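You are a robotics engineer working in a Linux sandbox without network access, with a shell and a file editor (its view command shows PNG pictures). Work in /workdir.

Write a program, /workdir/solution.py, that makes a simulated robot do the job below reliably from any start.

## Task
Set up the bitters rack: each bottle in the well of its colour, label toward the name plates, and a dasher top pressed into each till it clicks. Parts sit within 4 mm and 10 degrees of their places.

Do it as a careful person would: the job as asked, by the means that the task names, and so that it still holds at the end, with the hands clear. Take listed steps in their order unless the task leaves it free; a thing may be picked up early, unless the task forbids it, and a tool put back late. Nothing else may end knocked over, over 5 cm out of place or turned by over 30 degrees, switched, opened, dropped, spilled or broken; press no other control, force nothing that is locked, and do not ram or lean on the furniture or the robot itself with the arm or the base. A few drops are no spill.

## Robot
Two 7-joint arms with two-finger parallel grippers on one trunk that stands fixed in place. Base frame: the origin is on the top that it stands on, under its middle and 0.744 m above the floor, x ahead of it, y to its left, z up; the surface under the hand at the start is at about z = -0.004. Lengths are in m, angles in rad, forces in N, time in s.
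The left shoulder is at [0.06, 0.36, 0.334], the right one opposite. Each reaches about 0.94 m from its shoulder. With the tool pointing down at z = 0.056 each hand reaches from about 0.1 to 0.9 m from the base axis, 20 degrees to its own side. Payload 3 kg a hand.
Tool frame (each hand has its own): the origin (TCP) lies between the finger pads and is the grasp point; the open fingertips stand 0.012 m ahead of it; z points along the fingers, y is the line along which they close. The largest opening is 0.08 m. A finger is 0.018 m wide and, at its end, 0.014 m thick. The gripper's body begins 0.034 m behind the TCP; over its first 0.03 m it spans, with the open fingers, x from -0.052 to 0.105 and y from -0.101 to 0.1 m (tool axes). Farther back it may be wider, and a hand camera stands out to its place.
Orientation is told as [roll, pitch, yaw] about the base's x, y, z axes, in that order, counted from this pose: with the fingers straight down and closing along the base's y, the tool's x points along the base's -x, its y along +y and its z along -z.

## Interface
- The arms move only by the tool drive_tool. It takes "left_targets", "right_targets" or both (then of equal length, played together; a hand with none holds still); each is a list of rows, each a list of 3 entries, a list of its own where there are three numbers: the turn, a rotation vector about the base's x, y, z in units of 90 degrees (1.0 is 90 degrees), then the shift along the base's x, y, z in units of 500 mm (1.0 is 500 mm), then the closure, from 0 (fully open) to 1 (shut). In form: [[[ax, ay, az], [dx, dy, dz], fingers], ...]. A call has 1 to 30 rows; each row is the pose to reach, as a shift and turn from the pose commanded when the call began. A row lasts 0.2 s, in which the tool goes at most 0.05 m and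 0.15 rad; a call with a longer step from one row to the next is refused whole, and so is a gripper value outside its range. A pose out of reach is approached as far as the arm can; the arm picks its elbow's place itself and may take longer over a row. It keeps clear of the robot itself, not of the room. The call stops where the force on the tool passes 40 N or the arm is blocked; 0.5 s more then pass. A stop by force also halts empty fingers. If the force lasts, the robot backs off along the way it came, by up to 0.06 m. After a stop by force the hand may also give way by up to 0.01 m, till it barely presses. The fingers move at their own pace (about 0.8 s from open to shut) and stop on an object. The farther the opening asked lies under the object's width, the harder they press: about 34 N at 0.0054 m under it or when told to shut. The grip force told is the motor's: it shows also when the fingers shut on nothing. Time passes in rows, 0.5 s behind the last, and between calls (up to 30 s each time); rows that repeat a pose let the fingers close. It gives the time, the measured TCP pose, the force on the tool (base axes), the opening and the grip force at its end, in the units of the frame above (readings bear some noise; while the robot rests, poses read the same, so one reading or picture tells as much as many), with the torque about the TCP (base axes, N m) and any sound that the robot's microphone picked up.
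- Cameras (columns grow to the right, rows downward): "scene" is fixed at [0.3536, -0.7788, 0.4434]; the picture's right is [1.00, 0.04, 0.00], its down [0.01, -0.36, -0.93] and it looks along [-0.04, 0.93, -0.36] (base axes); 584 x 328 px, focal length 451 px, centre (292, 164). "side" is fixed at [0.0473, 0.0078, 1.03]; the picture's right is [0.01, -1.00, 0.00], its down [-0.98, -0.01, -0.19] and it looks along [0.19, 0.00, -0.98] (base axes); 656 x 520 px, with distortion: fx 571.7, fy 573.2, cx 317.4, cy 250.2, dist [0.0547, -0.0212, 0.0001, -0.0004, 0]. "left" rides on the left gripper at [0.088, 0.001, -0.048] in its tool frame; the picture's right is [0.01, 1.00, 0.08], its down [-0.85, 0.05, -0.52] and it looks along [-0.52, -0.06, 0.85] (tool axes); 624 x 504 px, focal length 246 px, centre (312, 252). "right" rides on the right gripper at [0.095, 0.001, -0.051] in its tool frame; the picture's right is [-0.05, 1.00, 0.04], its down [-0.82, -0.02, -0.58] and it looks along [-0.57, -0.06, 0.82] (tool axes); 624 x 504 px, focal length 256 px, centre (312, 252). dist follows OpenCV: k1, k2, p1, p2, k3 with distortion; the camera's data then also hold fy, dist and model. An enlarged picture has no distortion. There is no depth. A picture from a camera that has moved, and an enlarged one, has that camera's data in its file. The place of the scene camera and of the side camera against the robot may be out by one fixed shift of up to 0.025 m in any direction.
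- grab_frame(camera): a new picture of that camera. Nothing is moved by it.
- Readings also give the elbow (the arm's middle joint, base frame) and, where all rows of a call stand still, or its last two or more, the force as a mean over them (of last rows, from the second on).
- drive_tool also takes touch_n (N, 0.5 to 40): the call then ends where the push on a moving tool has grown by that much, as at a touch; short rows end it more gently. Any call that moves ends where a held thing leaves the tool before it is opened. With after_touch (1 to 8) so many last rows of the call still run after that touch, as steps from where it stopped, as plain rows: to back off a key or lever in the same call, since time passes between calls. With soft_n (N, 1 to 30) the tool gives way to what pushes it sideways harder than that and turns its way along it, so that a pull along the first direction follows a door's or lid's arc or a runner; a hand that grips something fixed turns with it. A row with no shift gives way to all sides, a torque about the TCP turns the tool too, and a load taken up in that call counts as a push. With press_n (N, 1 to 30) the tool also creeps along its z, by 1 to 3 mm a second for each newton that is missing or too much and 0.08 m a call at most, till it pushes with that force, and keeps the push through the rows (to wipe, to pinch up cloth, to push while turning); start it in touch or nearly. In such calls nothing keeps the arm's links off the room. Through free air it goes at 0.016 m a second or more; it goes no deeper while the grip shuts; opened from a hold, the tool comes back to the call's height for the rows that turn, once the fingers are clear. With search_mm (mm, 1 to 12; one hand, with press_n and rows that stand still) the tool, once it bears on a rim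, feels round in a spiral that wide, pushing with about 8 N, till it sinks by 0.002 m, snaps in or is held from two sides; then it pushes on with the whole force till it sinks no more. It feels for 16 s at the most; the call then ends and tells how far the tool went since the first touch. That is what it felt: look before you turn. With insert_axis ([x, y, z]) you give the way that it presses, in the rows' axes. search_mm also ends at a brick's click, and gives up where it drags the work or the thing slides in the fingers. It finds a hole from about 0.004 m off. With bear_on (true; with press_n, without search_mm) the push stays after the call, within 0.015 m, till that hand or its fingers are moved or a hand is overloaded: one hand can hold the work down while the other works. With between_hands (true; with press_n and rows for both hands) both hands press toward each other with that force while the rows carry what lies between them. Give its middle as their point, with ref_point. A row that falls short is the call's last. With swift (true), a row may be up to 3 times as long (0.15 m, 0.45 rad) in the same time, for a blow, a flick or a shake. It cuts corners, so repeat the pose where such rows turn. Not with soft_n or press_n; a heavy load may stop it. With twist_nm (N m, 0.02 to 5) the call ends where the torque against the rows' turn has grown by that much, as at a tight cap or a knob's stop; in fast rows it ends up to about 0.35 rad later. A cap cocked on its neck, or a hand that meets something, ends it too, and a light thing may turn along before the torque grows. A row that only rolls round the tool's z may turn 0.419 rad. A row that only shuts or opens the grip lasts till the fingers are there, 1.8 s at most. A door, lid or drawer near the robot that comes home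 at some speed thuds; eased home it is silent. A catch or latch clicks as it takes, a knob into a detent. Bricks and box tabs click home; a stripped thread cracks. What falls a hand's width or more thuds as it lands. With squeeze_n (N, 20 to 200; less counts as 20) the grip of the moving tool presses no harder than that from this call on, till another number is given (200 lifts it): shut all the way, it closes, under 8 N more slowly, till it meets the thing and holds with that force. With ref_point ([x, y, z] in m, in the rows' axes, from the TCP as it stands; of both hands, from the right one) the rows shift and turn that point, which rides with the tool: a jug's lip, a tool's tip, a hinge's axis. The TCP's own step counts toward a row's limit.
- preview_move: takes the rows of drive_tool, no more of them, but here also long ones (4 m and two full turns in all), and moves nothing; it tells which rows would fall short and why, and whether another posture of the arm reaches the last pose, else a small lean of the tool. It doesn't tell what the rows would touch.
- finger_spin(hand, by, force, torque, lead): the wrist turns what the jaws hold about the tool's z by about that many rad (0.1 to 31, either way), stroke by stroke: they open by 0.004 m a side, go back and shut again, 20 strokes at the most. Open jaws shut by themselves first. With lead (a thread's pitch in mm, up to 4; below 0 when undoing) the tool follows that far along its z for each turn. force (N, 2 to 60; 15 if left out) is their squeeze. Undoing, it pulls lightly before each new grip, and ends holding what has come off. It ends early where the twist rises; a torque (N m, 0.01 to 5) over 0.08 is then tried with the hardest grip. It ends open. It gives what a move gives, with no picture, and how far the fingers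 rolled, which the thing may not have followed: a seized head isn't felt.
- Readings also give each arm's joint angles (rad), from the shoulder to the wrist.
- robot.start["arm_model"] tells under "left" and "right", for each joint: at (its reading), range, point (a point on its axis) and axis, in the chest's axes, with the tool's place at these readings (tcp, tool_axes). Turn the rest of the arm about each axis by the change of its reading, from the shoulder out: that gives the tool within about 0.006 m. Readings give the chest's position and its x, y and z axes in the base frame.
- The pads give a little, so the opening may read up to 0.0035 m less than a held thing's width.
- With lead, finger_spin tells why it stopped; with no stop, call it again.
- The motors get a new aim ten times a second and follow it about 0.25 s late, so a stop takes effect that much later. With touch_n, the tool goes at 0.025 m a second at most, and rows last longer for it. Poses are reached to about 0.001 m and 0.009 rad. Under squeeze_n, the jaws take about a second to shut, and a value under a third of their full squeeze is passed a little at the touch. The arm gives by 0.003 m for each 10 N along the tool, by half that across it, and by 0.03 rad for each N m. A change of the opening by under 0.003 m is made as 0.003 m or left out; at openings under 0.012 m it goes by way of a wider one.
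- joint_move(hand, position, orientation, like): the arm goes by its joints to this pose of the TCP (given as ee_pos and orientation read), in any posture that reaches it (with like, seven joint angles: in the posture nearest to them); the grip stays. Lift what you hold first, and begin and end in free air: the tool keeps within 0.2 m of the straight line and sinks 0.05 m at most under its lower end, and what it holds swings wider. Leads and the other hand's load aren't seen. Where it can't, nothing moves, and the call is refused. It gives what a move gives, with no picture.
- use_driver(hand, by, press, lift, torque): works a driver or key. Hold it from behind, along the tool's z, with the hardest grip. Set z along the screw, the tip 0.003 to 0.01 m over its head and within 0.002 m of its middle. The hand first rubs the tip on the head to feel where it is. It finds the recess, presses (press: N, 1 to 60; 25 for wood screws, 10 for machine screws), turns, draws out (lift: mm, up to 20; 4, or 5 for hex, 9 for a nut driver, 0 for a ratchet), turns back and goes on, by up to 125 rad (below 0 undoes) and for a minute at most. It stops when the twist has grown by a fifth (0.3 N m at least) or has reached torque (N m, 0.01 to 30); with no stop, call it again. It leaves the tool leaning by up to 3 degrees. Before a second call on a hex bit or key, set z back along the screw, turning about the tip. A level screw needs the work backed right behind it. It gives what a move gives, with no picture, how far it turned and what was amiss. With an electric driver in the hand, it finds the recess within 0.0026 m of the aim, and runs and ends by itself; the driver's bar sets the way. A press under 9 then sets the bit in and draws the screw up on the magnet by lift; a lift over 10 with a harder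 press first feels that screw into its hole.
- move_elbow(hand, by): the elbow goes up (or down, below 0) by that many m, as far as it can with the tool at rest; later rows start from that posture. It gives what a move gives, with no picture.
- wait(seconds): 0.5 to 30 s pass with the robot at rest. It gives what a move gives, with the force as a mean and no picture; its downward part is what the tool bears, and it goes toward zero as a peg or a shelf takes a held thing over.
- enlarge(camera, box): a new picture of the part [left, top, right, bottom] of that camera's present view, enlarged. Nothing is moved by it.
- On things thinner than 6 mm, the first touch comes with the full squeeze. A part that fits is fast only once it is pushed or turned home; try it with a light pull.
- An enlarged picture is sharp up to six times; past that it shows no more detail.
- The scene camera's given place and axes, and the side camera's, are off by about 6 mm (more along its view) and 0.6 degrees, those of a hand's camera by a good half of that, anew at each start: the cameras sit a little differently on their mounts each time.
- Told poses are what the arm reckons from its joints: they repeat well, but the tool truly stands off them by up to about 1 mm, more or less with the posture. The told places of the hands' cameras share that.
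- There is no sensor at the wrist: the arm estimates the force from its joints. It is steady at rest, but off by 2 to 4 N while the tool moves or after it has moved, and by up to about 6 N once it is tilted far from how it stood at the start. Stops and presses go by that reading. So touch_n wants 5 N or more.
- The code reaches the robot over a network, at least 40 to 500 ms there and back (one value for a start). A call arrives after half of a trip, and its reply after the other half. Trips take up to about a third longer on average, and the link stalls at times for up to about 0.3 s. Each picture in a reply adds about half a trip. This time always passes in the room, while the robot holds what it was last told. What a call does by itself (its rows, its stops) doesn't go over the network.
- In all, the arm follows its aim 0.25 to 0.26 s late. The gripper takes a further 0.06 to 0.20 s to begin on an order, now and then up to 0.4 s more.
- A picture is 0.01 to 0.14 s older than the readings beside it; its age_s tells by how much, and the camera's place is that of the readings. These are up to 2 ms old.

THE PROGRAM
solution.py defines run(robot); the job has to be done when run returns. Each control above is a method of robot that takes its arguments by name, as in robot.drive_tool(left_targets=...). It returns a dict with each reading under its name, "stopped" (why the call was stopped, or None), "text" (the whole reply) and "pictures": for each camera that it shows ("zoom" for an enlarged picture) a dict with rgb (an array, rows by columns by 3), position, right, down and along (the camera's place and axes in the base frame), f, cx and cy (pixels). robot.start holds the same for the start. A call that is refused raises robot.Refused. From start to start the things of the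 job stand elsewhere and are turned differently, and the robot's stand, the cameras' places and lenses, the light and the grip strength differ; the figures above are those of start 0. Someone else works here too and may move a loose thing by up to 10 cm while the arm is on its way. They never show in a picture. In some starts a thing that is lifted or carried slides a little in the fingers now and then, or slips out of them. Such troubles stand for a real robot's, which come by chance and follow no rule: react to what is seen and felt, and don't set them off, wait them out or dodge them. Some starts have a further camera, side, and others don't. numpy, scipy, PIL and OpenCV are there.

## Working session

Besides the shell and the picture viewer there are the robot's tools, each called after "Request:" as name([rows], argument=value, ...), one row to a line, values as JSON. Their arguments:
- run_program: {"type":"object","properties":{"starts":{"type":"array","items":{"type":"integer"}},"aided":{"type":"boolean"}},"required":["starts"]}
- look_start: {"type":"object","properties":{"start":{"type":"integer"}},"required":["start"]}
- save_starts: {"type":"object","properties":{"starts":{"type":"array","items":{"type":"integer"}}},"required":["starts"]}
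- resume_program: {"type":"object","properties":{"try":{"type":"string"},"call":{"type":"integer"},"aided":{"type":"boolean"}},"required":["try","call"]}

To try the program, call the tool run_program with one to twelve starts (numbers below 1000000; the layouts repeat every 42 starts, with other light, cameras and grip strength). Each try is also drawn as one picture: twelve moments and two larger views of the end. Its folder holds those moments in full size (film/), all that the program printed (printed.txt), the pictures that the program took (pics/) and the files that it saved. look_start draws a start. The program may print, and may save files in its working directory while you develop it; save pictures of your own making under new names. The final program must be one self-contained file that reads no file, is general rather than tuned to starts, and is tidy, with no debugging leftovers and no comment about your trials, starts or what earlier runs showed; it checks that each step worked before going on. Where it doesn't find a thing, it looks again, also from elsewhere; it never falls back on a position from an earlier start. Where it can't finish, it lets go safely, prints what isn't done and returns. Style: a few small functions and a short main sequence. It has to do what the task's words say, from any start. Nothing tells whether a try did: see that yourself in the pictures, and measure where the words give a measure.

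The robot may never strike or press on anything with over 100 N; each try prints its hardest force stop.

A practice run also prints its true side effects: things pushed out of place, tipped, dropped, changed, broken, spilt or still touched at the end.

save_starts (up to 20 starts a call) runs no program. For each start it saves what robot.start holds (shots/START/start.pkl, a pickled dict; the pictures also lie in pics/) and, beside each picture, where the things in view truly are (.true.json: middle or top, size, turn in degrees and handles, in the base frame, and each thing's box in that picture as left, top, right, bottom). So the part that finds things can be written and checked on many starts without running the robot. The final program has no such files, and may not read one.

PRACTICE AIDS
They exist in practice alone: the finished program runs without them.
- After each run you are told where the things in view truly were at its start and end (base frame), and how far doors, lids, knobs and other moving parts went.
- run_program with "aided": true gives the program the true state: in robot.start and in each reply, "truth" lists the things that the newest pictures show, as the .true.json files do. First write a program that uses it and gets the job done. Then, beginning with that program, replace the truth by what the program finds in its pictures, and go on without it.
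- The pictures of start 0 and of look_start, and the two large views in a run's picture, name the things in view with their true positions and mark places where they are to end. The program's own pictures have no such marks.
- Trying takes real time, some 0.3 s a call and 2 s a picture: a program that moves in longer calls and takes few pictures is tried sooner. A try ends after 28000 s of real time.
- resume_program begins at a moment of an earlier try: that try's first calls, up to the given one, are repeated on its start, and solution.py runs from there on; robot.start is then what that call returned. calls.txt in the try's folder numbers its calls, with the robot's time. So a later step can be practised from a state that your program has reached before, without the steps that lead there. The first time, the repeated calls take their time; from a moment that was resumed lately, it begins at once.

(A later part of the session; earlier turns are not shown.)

Request:
run_program(starts=[21,22,23,24,25,26,27,28,29,30,31,32], aided=true)

```text
start 21: the program ran to its end; ended at 973 s after 480 calls; force stops 0; side effects: none; picture: runs/021_start21/film.png
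truly, at the start (base frame, m): bitters rack middle [0.359, 0.008, 0.011], turned -109.0 degrees; orange bitters bottle middle [0.228, 0.139, 0.044], turned -59.0 degrees; celery bitters bottle middle [0.171, 0.269, 0.044], turned -127.0 degrees; cherry bitters bottle middle [0.235, -0.384, 0.044], turned -143.0 degrees; lemon bitters bottle middle [0.338, 0.282, 0.044], turned -15.0 degrees; lavender bitters bottle middle [0.12, -0.202, 0.044], turned -124.0 degrees; dasher top middle [0.252, -0.281, 0.002], turned 96.0 degrees; dasher top middle [0.232, 0.056, 0.002], turned 100.0 degrees; dasher top middle [0.334, -0.352, 0.002], turned -102.0 degrees; dasher top middle [0.337, -0.208, 0.002], turned 35.0 degrees; dasher top middle [0.024, -0.213, 0.002], turned 81.0 degrees; leaflet middle [0.58, -0.1, 0.127], turned -87.0 degrees; dasher block middle [0.198, -0.107, 0.013], turned -93.0 degrees
truly, at the end (base frame, m): bitters rack middle [0.359, 0.008, 0.011], turned -109.0 degrees; orange bitters bottle middle [0.417, 0.137, 0.057], turned -109.0 degrees; celery bitters bottle middle [0.394, 0.071, 0.057], turned -108.0 degrees; cherry bitters bottle middle [0.371, 0.004, 0.057], turned -107.0 degrees; lemon bitters bottle middle [0.349, -0.063, 0.057], turned -108.0 degrees; lavender bitters bottle middle [0.326, -0.128, 0.057], turned -106.0 degrees; dasher top middle [0.349, -0.063, 0.118], turned -39.0 degrees; dasher top middle [0.371, 0.004, 0.118], turned -40.0 degrees; dasher top middle [0.417, 0.137, 0.118], turned -64.0 degrees; dasher top middle [0.326, -0.128, 0.118], turned -48.0 degrees; dasher top middle [0.394, 0.071, 0.118], turned -12.0 degrees
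[232] Setback: the top is not where it was.
[476] real 1519 cpu 236

start 22: the program ran to its end; ended at 919 s after 502 calls; force stops 0; side effects: none; picture: runs/021_start22/film.png
truly, at the start (base frame, m): bitters rack middle [0.446, -0.032, 0.013], turned 110.0 degrees; orange bitters bottle middle [0.297, -0.441, 0.046], turned -114.0 degrees; celery bitters bottle middle [0.481, -0.375, 0.046], turned 24.0 degrees; cherry bitters bottle middle [0.244, 0.03, 0.046], turned -77.0 degrees; lemon bitters bottle middle [0.118, 0.246, 0.046], turned -103.0 degrees; lavender bitters bottle middle [0.148, -0.037, 0.046], turned -179.0 degrees; dasher top middle [0.367, -0.362, 0.005], turned 152.0 degrees; dasher top middle [0.142, -0.156, 0.005], turned -6.0 degrees; dasher top middle [0.308, -0.311, 0.005], turned 111.0 degrees; dasher top middle [0.53, -0.252, 0.005], turned -18.0 degrees; dasher top middle [0.448, -0.325, 0.005], turned 166.0 degrees; leaflet middle [0.66, -0.04, 0.13], turned -85.0 degrees
truly, at the end (base frame, m): bitters rack middle [0.446, -0.032, 0.013], turned 110.0 degrees; orange bitters bottle middle [0.482, -0.166, 0.059], turned 108.0 degrees; celery bitters bottle middle [0.458, -0.101, 0.059], turned 109.0 degrees; cherry bitters bottle middle [0.434, -0.037, 0.059], turned 110.0 degrees; lemon bitters bottle middle [0.41, 0.029, 0.059], turned 110.0 degrees; lavender bitters bottle middle [0.386, 0.092, 0.059], turned 111.0 degrees; dasher top middle [0.482, -0.166, 0.118], turned -79.0 degrees; dasher top middle [0.434, -0.037, 0.118], turned 41.0 degrees; dasher top middle [0.386, 0.092, 0.118], turned 63.0 degrees; dasher top middle [0.458, -0.101, 0.118], turned 51.0 degrees; dasher top middle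 [0.41, 0.029, 0.118], turned 41.0 degrees
[404] Setback: the top left the fingers.
[497] real 1360 cpu 185

start 23: the program ran to its end; ended at 1123 s after 602 calls; force stops 0; side effects: none; picture: runs/021_start23/film.png
truly, at the start (base frame, m): bitters rack middle [0.368, -0.049, 0.017], turned -94.0 degrees; orange bitters bottle middle [0.383, -0.344, 0.049], turned 58.0 degrees; celery bitters bottle middle [0.346, 0.362, 0.049], turned 152.0 degrees; cherry bitters bottle middle [0.167, 0.193, 0.049], turned -101.0 degrees; lemon bitters bottle middle [0.269, 0.226, 0.049], turned -151.0 degrees; lavender bitters bottle middle [0.061, -0.116, 0.049], turned -25.0 degrees; dasher top middle [0.136, 0.042, 0.008], turned -149.0 degrees; dasher top middle [0.098, -0.242, 0.008], turned -37.0 degrees; dasher top middle [0.456, 0.039, 0.008], turned -55.0 degrees; dasher top middle [0.236, -0.335, 0.008], turned -95.0 degrees; dasher top middle [0.279, -0.083, 0.008], turned -33.0 degrees; leaflet middle [0.645, -0.023, 0.135], turned -98.0 degrees
truly, at the end (base frame, m): bitters rack middle [0.368, -0.049, 0.017], turned -94.0 degrees; orange bitters bottle middle [0.391, 0.088, 0.063], turned -94.0 degrees; celery bitters bottle middle [0.386, 0.018, 0.063], turned -94.0 degrees; cherry bitters bottle middle [0.381, -0.049, 0.063], turned -93.0 degrees; lemon bitters bottle middle [0.377, -0.118, 0.063], turned -95.0 degrees; lavender bitters bottle middle [0.372, -0.187, 0.063], turned -96.0 degrees; dasher top middle [0.391, 0.088, 0.122], turned 74.0 degrees; dasher top middle [0.377, -0.118, 0.122], turned 5.0 degrees; dasher top middle [0.372, -0.187, 0.122], turned -146.0 degrees; dasher top middle [0.386, 0.018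, 0.122], turned -4.0 degrees; dasher top middle [0.381, -0.049, 0.122], turned 25.0 degrees
[468] Setback: the fingers did not get round the top.
[601] real 1635 cpu 235

start 24: the program ran to its end; ended at 973 s after 529 calls; force stops 0; side effects: none; picture: runs/021_start24/film.png
truly, at the start (base frame, m): bitters rack middle [0.418, -0.215, 0.013], turned -79.0 degrees; orange bitters bottle middle [0.369, 0.04, 0.046], turned 83.0 degrees; celery bitters bottle middle [0.298, -0.433, 0.046], turned 72.0 degrees; cherry bitters bottle middle [0.447, 0.141, 0.046], turned 29.0 degrees; lemon bitters bottle middle [0.142, -0.013, 0.046], turned -141.0 degrees; lavender bitters bottle middle [0.397, -0.549, 0.046], turned 132.0 degrees; dasher top middle [0.148, -0.145, 0.004], turned 83.0 degrees; dasher top middle [0.098, -0.462, 0.004], turned 132.0 degrees; dasher top middle [0.237, 0.076, 0.004], turned 154.0 degrees; dasher top middle [0.219, -0.054, 0.004], turned 49.0 degrees; dasher top middle [0.361, -0.469, 0.004], turned 18.0 degrees; leaflet middle [0.644, -0.238, 0.137], turned -95.0 degrees
truly, at the end (base frame, m): bitters rack middle [0.418, -0.215, 0.013], turned -79.0 degrees; orange bitters bottle middle [0.406, -0.076, 0.059], turned -80.0 degrees; celery bitters bottle middle [0.419, -0.144, 0.059], turned -80.0 degrees; cherry bitters bottle middle [0.432, -0.212, 0.059], turned -79.0 degrees; lemon bitters bottle middle [0.445, -0.281, 0.059], turned -79.0 degrees; lavender bitters bottle middle [0.457, -0.349, 0.059], turned -78.0 degrees; dasher top middle [0.406, -0.076, 0.119], turned 50.0 degrees; dasher top middle [0.098, -0.462, 0.004], turned 132.0 degrees; dasher top middle [0.419, -0.144, 0.119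], turned 9.0 degrees; dasher top middle [0.432, -0.212, 0.119], turned 59.0 degrees; dasher top middle [0.457, -0.349, 0.119], turned -89.0 degrees
[38] Setback: the left arm fell short of its goal.
[403] Setback: no further top is in sight and within reach.
[421] Setback: no further top is in sight and within reach.
[438] Setback: no further top is in sight and within reach.
[456] Setback: no further top is in sight and within reach.
[473] Setback: no further top is in sight and within reach.
[491] Setback: no further top is in sight and within reach.
[508] Setback: no further top is in sight and within reach.
[525] Setback: no further top is in sight and within reach.
[527] Not done: the lemon bottle has no top clicked in.
[527] real 1484 cpu 234

start 25: the program ran to its end; ended at 1103 s after 507 calls; force stops 0; side effects: none; picture: runs/021_start25/film.png
truly, at the start (base frame, m): bitters rack middle [0.39, 0.097, 0.015], turned -100.0 degrees; orange bitters bottle middle [0.381, 0.359, 0.047], turned -45.0 degrees; celery bitters bottle middle [0.281, -0.227, 0.047], turned 112.0 degrees; cherry bitters bottle middle [0.531, 0.351, 0.047], turned 158.0 degrees; lemon bitters bottle middle [0.377, -0.157, 0.047], turned 126.0 degrees; lavender bitters bottle middle [0.406, 0.442, 0.047], turned 108.0 degrees; dasher top middle [0.16, -0.058, 0.006], turned 172.0 degrees; dasher top middle [0.23, 0.292, 0.006], turned -76.0 degrees; dasher top middle [0.515, 0.159, 0.006], turned -102.0 degrees; dasher top middle [0.531, 0.263, 0.006], turned -93.0 degrees; dasher top middle [0.294, 0.283, 0.006], turned -144.0 degrees; leaflet middle [0.679, 0.164, 0.134], turned -107.0 degrees; dasher block middle [0.284, 0.107, 0.004], turned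 -101.0 degrees
truly, at the end (base frame, m): bitters rack middle [0.39, 0.097, 0.015], turned -100.0 degrees; orange bitters bottle middle [0.428, 0.231, 0.061], turned -99.0 degrees; celery bitters bottle middle [0.416, 0.163, 0.061], turned -99.0 degrees; cherry bitters bottle middle [0.404, 0.094, 0.061], turned -100.0 degrees; lemon bitters bottle middle [0.391, 0.026, 0.061], turned -101.0 degrees; lavender bitters bottle middle [0.378, -0.042, 0.061], turned -100.0 degrees; dasher top middle [0.428, 0.231, 0.12], turned 85.0 degrees; dasher top middle [0.416, 0.163, 0.12], turned 40.0 degrees; dasher top middle [0.404, 0.094, 0.12], turned -115.0 degrees; dasher top middle [0.391, 0.026, 0.12], turned 146.0 degrees; dasher top middle [0.378, -0.042, 0.12], turned -41.0 degrees
[420] Setback: the top is not where it was.
[507] real 1640 cpu 246

start 26: the program ran to its end; ended at 1405 s after 653 calls; force stops 0; side effects: none; picture: runs/021_start26/film.png
truly, at the start (base frame, m): bitters rack middle [0.464, -0.112, 0.018], turned -77.0 degrees; orange bitters bottle middle [0.214, -0.165, 0.05], turned -162.0 degrees; celery bitters bottle middle [0.057, 0.182, 0.05], turned -151.0 degrees; cherry bitters bottle middle [0.359, -0.257, 0.05], turned -172.0 degrees; lemon bitters bottle middle [0.234, 0.251, 0.05], turned 34.0 degrees; lavender bitters bottle middle [0.184, 0.031, 0.05], turned -102.0 degrees; dasher top middle [0.369, -0.189, 0.01], turned 60.0 degrees; dasher top middle [0.426, 0.229, 0.01], turned -30.0 degrees; dasher top middle [0.277, 0.053, 0.01], turned -12.0 degrees; dasher top middle [0.376, -0.331, 0.01], turned 2.0 degrees; dasher top middle [0.125, -0.157, 0.01], turned 91.0 degrees; leaflet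 middle [0.656, 0.03, 0.142], turned -82.0 degrees; dasher block middle [0.291, -0.107, 0.007], turned 94.0 degrees
truly, at the end (base frame, m): bitters rack middle [0.464, -0.112, 0.018], turned -77.0 degrees; orange bitters bottle middle [0.445, 0.025, 0.064], turned -77.0 degrees; celery bitters bottle middle [0.462, -0.042, 0.064], turned -77.0 degrees; cherry bitters bottle middle [0.477, -0.109, 0.064], turned -77.0 degrees; lemon bitters bottle middle [0.494, -0.175, 0.064], turned -77.0 degrees; lavender bitters bottle middle [0.509, -0.243, 0.064], turned -76.0 degrees; dasher top middle [0.494, -0.175, 0.123], turned -138.0 degrees; dasher top middle [0.445, 0.025, 0.123], turned 73.0 degrees; dasher top middle [0.462, -0.042, 0.123], turned -165.0 degrees; dasher top middle [0.477, -0.109, 0.123], turned -168.0 degrees; dasher top middle [0.509, -0.243, 0.123], turned -87.0 degrees
[70] Setback: the orange bottle left the fingers.
[370] Setback: the top left the fingers.
[476] Setback: the left arm has no clear way.
[477] Setback: the left arm has no clear way.
[539] Setback: the top left the fingers.
[653] real 1962 cpu 348

start 27: the program ran to its end; ended at 1108 s after 537 calls; force stops 0; side effects: none; picture: runs/021_start27/film.png
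truly, at the start (base frame, m): bitters rack middle [0.407, 0.108, 0.016], turned 73.0 degrees; orange bitters bottle middle [0.162, 0.141, 0.05], turned -63.0 degrees; celery bitters bottle middle [0.179, -0.26, 0.05], turned -86.0 degrees; cherry bitters bottle middle [0.192, 0.01, 0.05], turned -103.0 degrees; lemon bitters bottle middle [0.36, 0.349, 0.05], turned -97.0 degrees; lavender bitters bottle middle [0.233, 0.278, 0.05], turned -119.0 degrees; dasher top middle [0.118, 0.024, 0.008], turned 42.0 degrees; dasher top middle [0.19, -0.048, 0.008], turned -135.0 degrees; dasher top middle [0.347, -0.122, 0.008], turned 22.0 degrees; dasher top middle [0.234, 0.183, 0.007], turned 88.0 degrees; dasher top middle [0.534, -0.151, 0.008], turned 110.0 degrees; leaflet middle [0.672, 0.147, 0.123], turned -85.0 degrees
truly, at the end (base frame, m): bitters rack middle [0.407, 0.108, 0.016], turned 73.0 degrees; orange bitters bottle middle [0.353, -0.026, 0.064], turned 73.0 degrees; celery bitters bottle middle [0.373, 0.044, 0.064], turned 74.0 degrees; cherry bitters bottle middle [0.393, 0.111, 0.064], turned 74.0 degrees; lemon bitters bottle middle [0.414, 0.179, 0.064], turned 73.0 degrees; lavender bitters bottle middle [0.435, 0.25, 0.064], turned 74.0 degrees; dasher top middle [0.393, 0.111, 0.125], turned -28.0 degrees; dasher top middle [0.353, -0.026, 0.125], turned -10.0 degrees; dasher top middle [0.414, 0.179, 0.125], turned -29.0 degrees; dasher top middle [0.435, 0.25, 0.125], turned 74.0 degrees; dasher top middle [0.373, 0.044, 0.125], turned 0.0 degrees
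[537] real 1684 cpu 261

start 28: the program ran to its end; ended at 1398 s after 759 calls; force stops 0; side effects: none; picture: runs/021_start28/film.png
truly, at the start (base frame, m): bitters rack middle [0.407, -0.163, 0.016], turned 99.0 degrees; orange bitters bottle middle [0.367, 0.116, 0.048], turned 4.0 degrees; celery bitters bottle middle [0.117, -0.178, 0.048], turned 68.0 degrees; cherry bitters bottle middle [0.388, 0.209, 0.048], turned -28.0 degrees; lemon bitters bottle middle [0.217, 0.154, 0.048], turned 35.0 degrees; lavender bitters bottle middle [0.392, -0.41, 0.048], turned -115.0 degrees; dasher top middle [0.155, 0.039, 0.007], turned -8.0 degrees; dasher top middle [0.186, -0.382, 0.007], turned -63.0 degrees; dasher top middle [0.284, 0.027, 0.007], turned -151.0 degrees; dasher top middle [0.28, -0.353, 0.007], turned -134.0 degrees; dasher top middle [0.196, -0.026, 0.007], turned -112.0 degrees; leaflet middle [0.629, -0.081, 0.122], turned -103.0 degrees
truly, at the end (base frame, m): bitters rack middle [0.407, -0.163, 0.016], turned 99.0 degrees; orange bitters bottle middle [0.417, -0.302, 0.062], turned 99.0 degrees; celery bitters bottle middle [0.405, -0.233, 0.062], turned 99.0 degrees; cherry bitters bottle middle [0.394, -0.164, 0.062], turned 99.0 degrees; lemon bitters bottle middle [0.383, -0.096, 0.062], turned 99.0 degrees; lavender bitters bottle middle [0.371, -0.028, 0.062], turned 96.0 degrees; dasher top middle [0.394, -0.164, 0.122], turned 29.0 degrees; dasher top middle [0.405, -0.233, 0.122], turned 10.0 degrees; dasher top middle [0.371, -0.028, 0.122], turned 54.0 degrees; dasher top middle [0.417, -0.302, 0.122], turned -63.0 degrees; dasher top middle [0.383, -0.096, 0.122], turned 37.0 degrees
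[43] Setback: the left arm fell short of its goal.
[142] Setback: the celery bottle left the fingers.
[381] Setback: the orange bottle is not where it was.
[448] Setback: the orange bottle is not where it was.
[517] Setback: the orange bottle is not where it was.
[758] real 1890 cpu 302

start 29: the program ran to its end; ended at 943 s after 485 calls; force stops 0; side effects: none; picture: runs/021_start29/film.png
truly, at the start (base frame, m): bitters rack middle [0.415, 0.003, 0.015], turned -81.0 degrees; orange bitters bottle middle [0.331, -0.346, 0.048], turned -129.0 degrees; celery bitters bottle middle [0.231, 0.171, 0.048], turned 85.0 degrees; cherry bitters bottle middle [0.189, 0.093, 0.048], turned -99.0 degrees; lemon bitters bottle middle [0.42, -0.219, 0.048], turned 147.0 degrees; lavender bitters bottle middle [0.462, 0.219, 0.048], turned -133.0 degrees; dasher top middle [0.23, -0.211, 0.006], turned -69.0 degrees; dasher top middle [0.143, 0.004, 0.006], turned -6.0 degrees; dasher top middle [0.335, -0.002, 0.006], turned -124.0 degrees; dasher top middle [0.265, -0.259, 0.006], turned -62.0 degrees; dasher top middle [0.531, -0.136, 0.006], turned -25.0 degrees; leaflet middle [0.669, 0.117, 0.129], turned -79.0 degrees
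truly, at the end (base frame, m): bitters rack middle [0.415, 0.003, 0.015], turned -81.0 degrees; orange bitters bottle middle [0.407, 0.143, 0.061], turned -78.0 degrees; celery bitters bottle middle [0.418, 0.074, 0.061], turned -82.0 degrees; cherry bitters bottle middle [0.428, 0.005, 0.061], turned -82.0 degrees; lemon bitters bottle middle [0.438, -0.064, 0.061], turned -81.0 degrees; lavender bitters bottle middle [0.449, -0.132, 0.061], turned -82.0 degrees; dasher top middle [0.407, 0.143, 0.121], turned 68.0 degrees; dasher top middle [0.418, 0.074, 0.121], turned 48.0 degrees; dasher top middle [0.428, 0.005, 0.121], turned 20.0 degrees; dasher top middle [0.449, -0.132, 0.121], turned -52.0 degrees; dasher top middle [0.438, -0.064, 0.121], turned -20.0 degrees
[484] real 1416 cpu 202

start 30: the program ran to its end; ended at 1119 s after 523 calls; force stops 0; side effects: dasher is still touched; picture: runs/021_start30/film.png
truly, at the start (base frame, m): bitters rack middle [0.396, -0.043, 0.013], turned -67.0 degrees; orange bitters bottle middle [0.173, -0.062, 0.046], turned -150.0 degrees; celery bitters bottle middle [0.335, 0.255, 0.046], turned -160.0 degrees; cherry bitters bottle middle [0.169, -0.5, 0.046], turned -171.0 degrees; lemon bitters bottle middle [0.15, -0.196, 0.046], turned -67.0 degrees; lavender bitters bottle middle [0.403, -0.312, 0.046], turned 42.0 degrees; dasher top middle [0.23, -0.104, 0.005], turned -154.0 degrees; dasher top middle [0.257, 0.019, 0.005], turned -72.0 degrees; dasher top middle [0.348, -0.562, 0.005], turned -131.0 degrees; dasher top middle [0.404, -0.516, 0.005], turned -100.0 degrees; dasher top middle [0.357, -0.385, 0.005], turned 61.0 degrees; leaflet middle [0.666, -0.123, 0.121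], turned -77.0 degrees; dasher block middle [0.26, -0.257, 0.002], turned -80.0 degrees
truly, at the end (base frame, m): bitters rack middle [0.396, -0.043, 0.013], turned -67.0 degrees; orange bitters bottle middle [0.354, 0.091, 0.06], turned -67.0 degrees; celery bitters bottle middle [0.381, 0.026, 0.06], turned -65.0 degrees; cherry bitters bottle middle [0.408, -0.038, 0.06], turned -67.0 degrees; lemon bitters bottle middle [0.436, -0.103, 0.06], turned -68.0 degrees; lavender bitters bottle middle [0.463, -0.166, 0.06], turned -67.0 degrees; dasher top middle [0.205, -0.116, 0.09], turned -148.0 degrees; dasher top middle [0.257, 0.019, 0.005], turned -72.0 degrees; dasher top middle [0.408, -0.038, 0.121], turned -28.0 degrees; dasher top middle [0.404, -0.516, 0.005], turned -100.0 degrees; dasher top middle [0.463, -0.166, 0.121], turned -112.0 degrees; dasher block middle [0.26, -0.257, 0.002], turned -80.0 degrees
[98] Setback: the celery bottle left the fingers.
[128] Setback: the left arm fell short of its goal.
[239] Setback: the cherry bottle did not go down all the way.
[449] Setback: the top is not where it was.
[512] Setback: the left arm has no clear way.
[513] Setback: the left arm has no clear way.
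[514] Setback: the left arm has no clear way.
[515] Setback: the left arm has no clear way.
[516] Setback: the left arm has no clear way.
[517] Setback: the left arm has no clear way.
[518] Setback: the left arm has no clear way.
[519] Setback: the left arm has no clear way.
[520] Setback: the left arm has no clear way.
[521] Setback: the left arm has no clear way.
[522] Setback: the left arm has no clear way.
[522] Not done: the orange bottle has no top clicked in.
[522] Not done: the celery bottle has no top clicked in.
[522] Not done: the cherry bottle has no top clicked in.
[522] Not done: the lemon bottle has no top clicked in.
[522] Not done: the lavender bottle has no top clicked in.
[522] real 1753 cpu 348

start 31: the program ran to its end; ended at 1127 s after 559 calls; force stops 0; side effects: none; picture: runs/021_start31/film.png
truly, at the start (base frame, m): bitters rack middle [0.458, 0.013, 0.012], turned -109.0 degrees; orange bitters bottle middle [0.328, 0.4, 0.044], turned -62.0 degrees; celery bitters bottle middle [0.394, 0.215, 0.044], turned 26.0 degrees; cherry bitters bottle middle [0.304, -0.322, 0.044], turned -112.0 degrees; lemon bitters bottle middle [0.343, 0.267, 0.044], turned -154.0 degrees; lavender bitters bottle middle [0.369, -0.264, 0.044], turned 147.0 degrees; dasher top middle [0.508, 0.242, 0.003], turned 18.0 degrees; dasher top middle [0.185, 0.006, 0.003], turned -148.0 degrees; dasher top middle [0.309, -0.215, 0.003], turned -121.0 degrees; dasher top middle [0.182, -0.05, 0.003], turned -143.0 degrees; dasher top middle [0.108, -0.051, 0.003], turned 83.0 degrees; leaflet middle [0.701, 0.018, 0.119], turned -94.0 degrees
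truly, at the end (base frame, m): bitters rack middle [0.458, 0.013, 0.012], turned -109.0 degrees; orange bitters bottle middle [0.514, 0.138, 0.057], turned -109.0 degrees; celery bitters bottle middle [0.493, 0.074, 0.057], turned -111.0 degrees; cherry bitters bottle middle [0.471, 0.009, 0.057], turned -107.0 degrees; lemon bitters bottle middle [0.449, -0.056, 0.057], turned -109.0 degrees; lavender bitters bottle middle [0.427, -0.12, 0.057], turned -109.0 degrees; dasher top middle [0.493, 0.074, 0.116], turned -19.0 degrees; dasher top middle [0.449, -0.056, 0.116], turned -85.0 degrees; dasher top middle [0.514, 0.138, 0.116], turned 82.0 degrees; dasher top middle [0.471, 0.009, 0.116], turned 42.0 degrees; dasher top middle [0.427, -0.12, 0.116], turned -124.0 degrees
[253] Setback: the left arm fell short of its goal.
[282] Setback: the left arm fell short of its goal.
[454] Setback: the top left the fingers.
[557] real 1661 cpu 265

start 32: the program ran to its end; ended at 1459 s after 649 calls; force stops 0; side effects: none; picture: runs/021_start32/film.png
truly, at the start (base frame, m): bitters rack middle [0.466, 0.044, 0.018], turned -87.0 degrees; orange bitters bottle middle [0.515, -0.241, 0.051], turned 134.0 degrees; celery bitters bottle middle [0.18, 0.014, 0.051], turned 180.0 degrees; cherry bitters bottle middle [0.364, 0.407, 0.051], turned 51.0 degrees; lemon bitters bottle middle [0.306, 0.162, 0.051], turned -91.0 degrees; lavender bitters bottle middle [0.187, -0.08, 0.051], turned 153.0 degrees; dasher top middle [0.142, -0.211, 0.01], turned 87.0 degrees; dasher top middle [0.176, 0.238, 0.01], turned -114.0 degrees; dasher top middle [0.495, -0.159, 0.01], turned 19.0 degrees; dasher top middle [0.359, 0.044, 0.009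], turned -16.0 degrees; dasher top middle [0.207, 0.135, 0.01], turned -106.0 degrees; leaflet middle [0.668, 0.099, 0.137], turned -92.0 degrees; dasher block middle [0.285, 0.003, 0.007], turned -74.0 degrees
truly, at the end (base frame, m): bitters rack middle [0.466, 0.044, 0.018], turned -87.0 degrees; orange bitters bottle middle [0.473, 0.184, 0.065], turned -86.0 degrees; celery bitters bottle middle [0.475, 0.113, 0.065], turned -87.0 degrees; cherry bitters bottle middle [0.479, 0.045, 0.065], turned -87.0 degrees; lemon bitters bottle middle [0.483, -0.025, 0.065], turned -89.0 degrees; lavender bitters bottle middle [0.487, -0.096, 0.065], turned -88.0 degrees; dasher top middle [0.479, 0.045, 0.125], turned -45.0 degrees; dasher top middle [0.483, -0.025, 0.125], turned 12.0 degrees; dasher top middle [0.487, -0.096, 0.125], turned 176.0 degrees; dasher top middle [0.475, 0.113, 0.125], turned 15.0 degrees; dasher top middle [0.473, 0.184, 0.125], turned 72.0 degrees
[239] Setback: the top left the fingers.
[322] Setback: the top is not where it was.
[398] Setback: the top left the fingers.
[557] Setback: the top left the fingers.
[649] real 1933 cpu 315
```

```bash
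cd /workdir/dev; ls; wc -l p*.py; cat build.sh ev.sh
```

```text
build.sh
cam.py
col.py
debug.py
e1.py
e10.py
e11.py
e12.py
e13.py
e14.py
e15.py
e16.py
e17.py
e18.py
e2.py
e3.py
e4.py
e5.py
e6.py
e7.py
e8.py
e9.py
ed.py
ev.sh
faces.pkl
kin.py
lib.py
off2.py
offplan.py
old
ortho.py
p1_geo.py
p2_arm.py
p3_plan.py
p4_look.py
p4_see.py
p5_job.py
pic.py
plotlay.py
probe.py
probe2.py
runlog.py
s1.py
sheet.py
show.py
t1.py
t2.py
t3.py
t4.py
t5.py
t6.py
t7.py
t8.py
t9.py
truth.py
v020
v1.py
v2.py
v3.py
  209 p1_geo.py
  230 p2_arm.py
  279 p3_plan.py
  210 p4_look.py
  225 p4_see.py
  239 p5_job.py
   10 pic.py
   21 plotlay.py
   35 probe.py
   16 probe2.py
 1474 total
cd /workdir/dev; cat p1_geo.py p2_arm.py p3_plan.py p4_look.py p4_see.py p5_job.py $1 > ../solution.py; python3 -m py_compile ../solution.py; rm -rf ../__pycache__
awk -F'[][]' -v a=$3 -v b=$4 '$2>=a && $2<=b' /workdir/runs/0$1_start$2/events.txt | grep -v "${5:-chart_table\|locate top top}" | cut -c1-210
```

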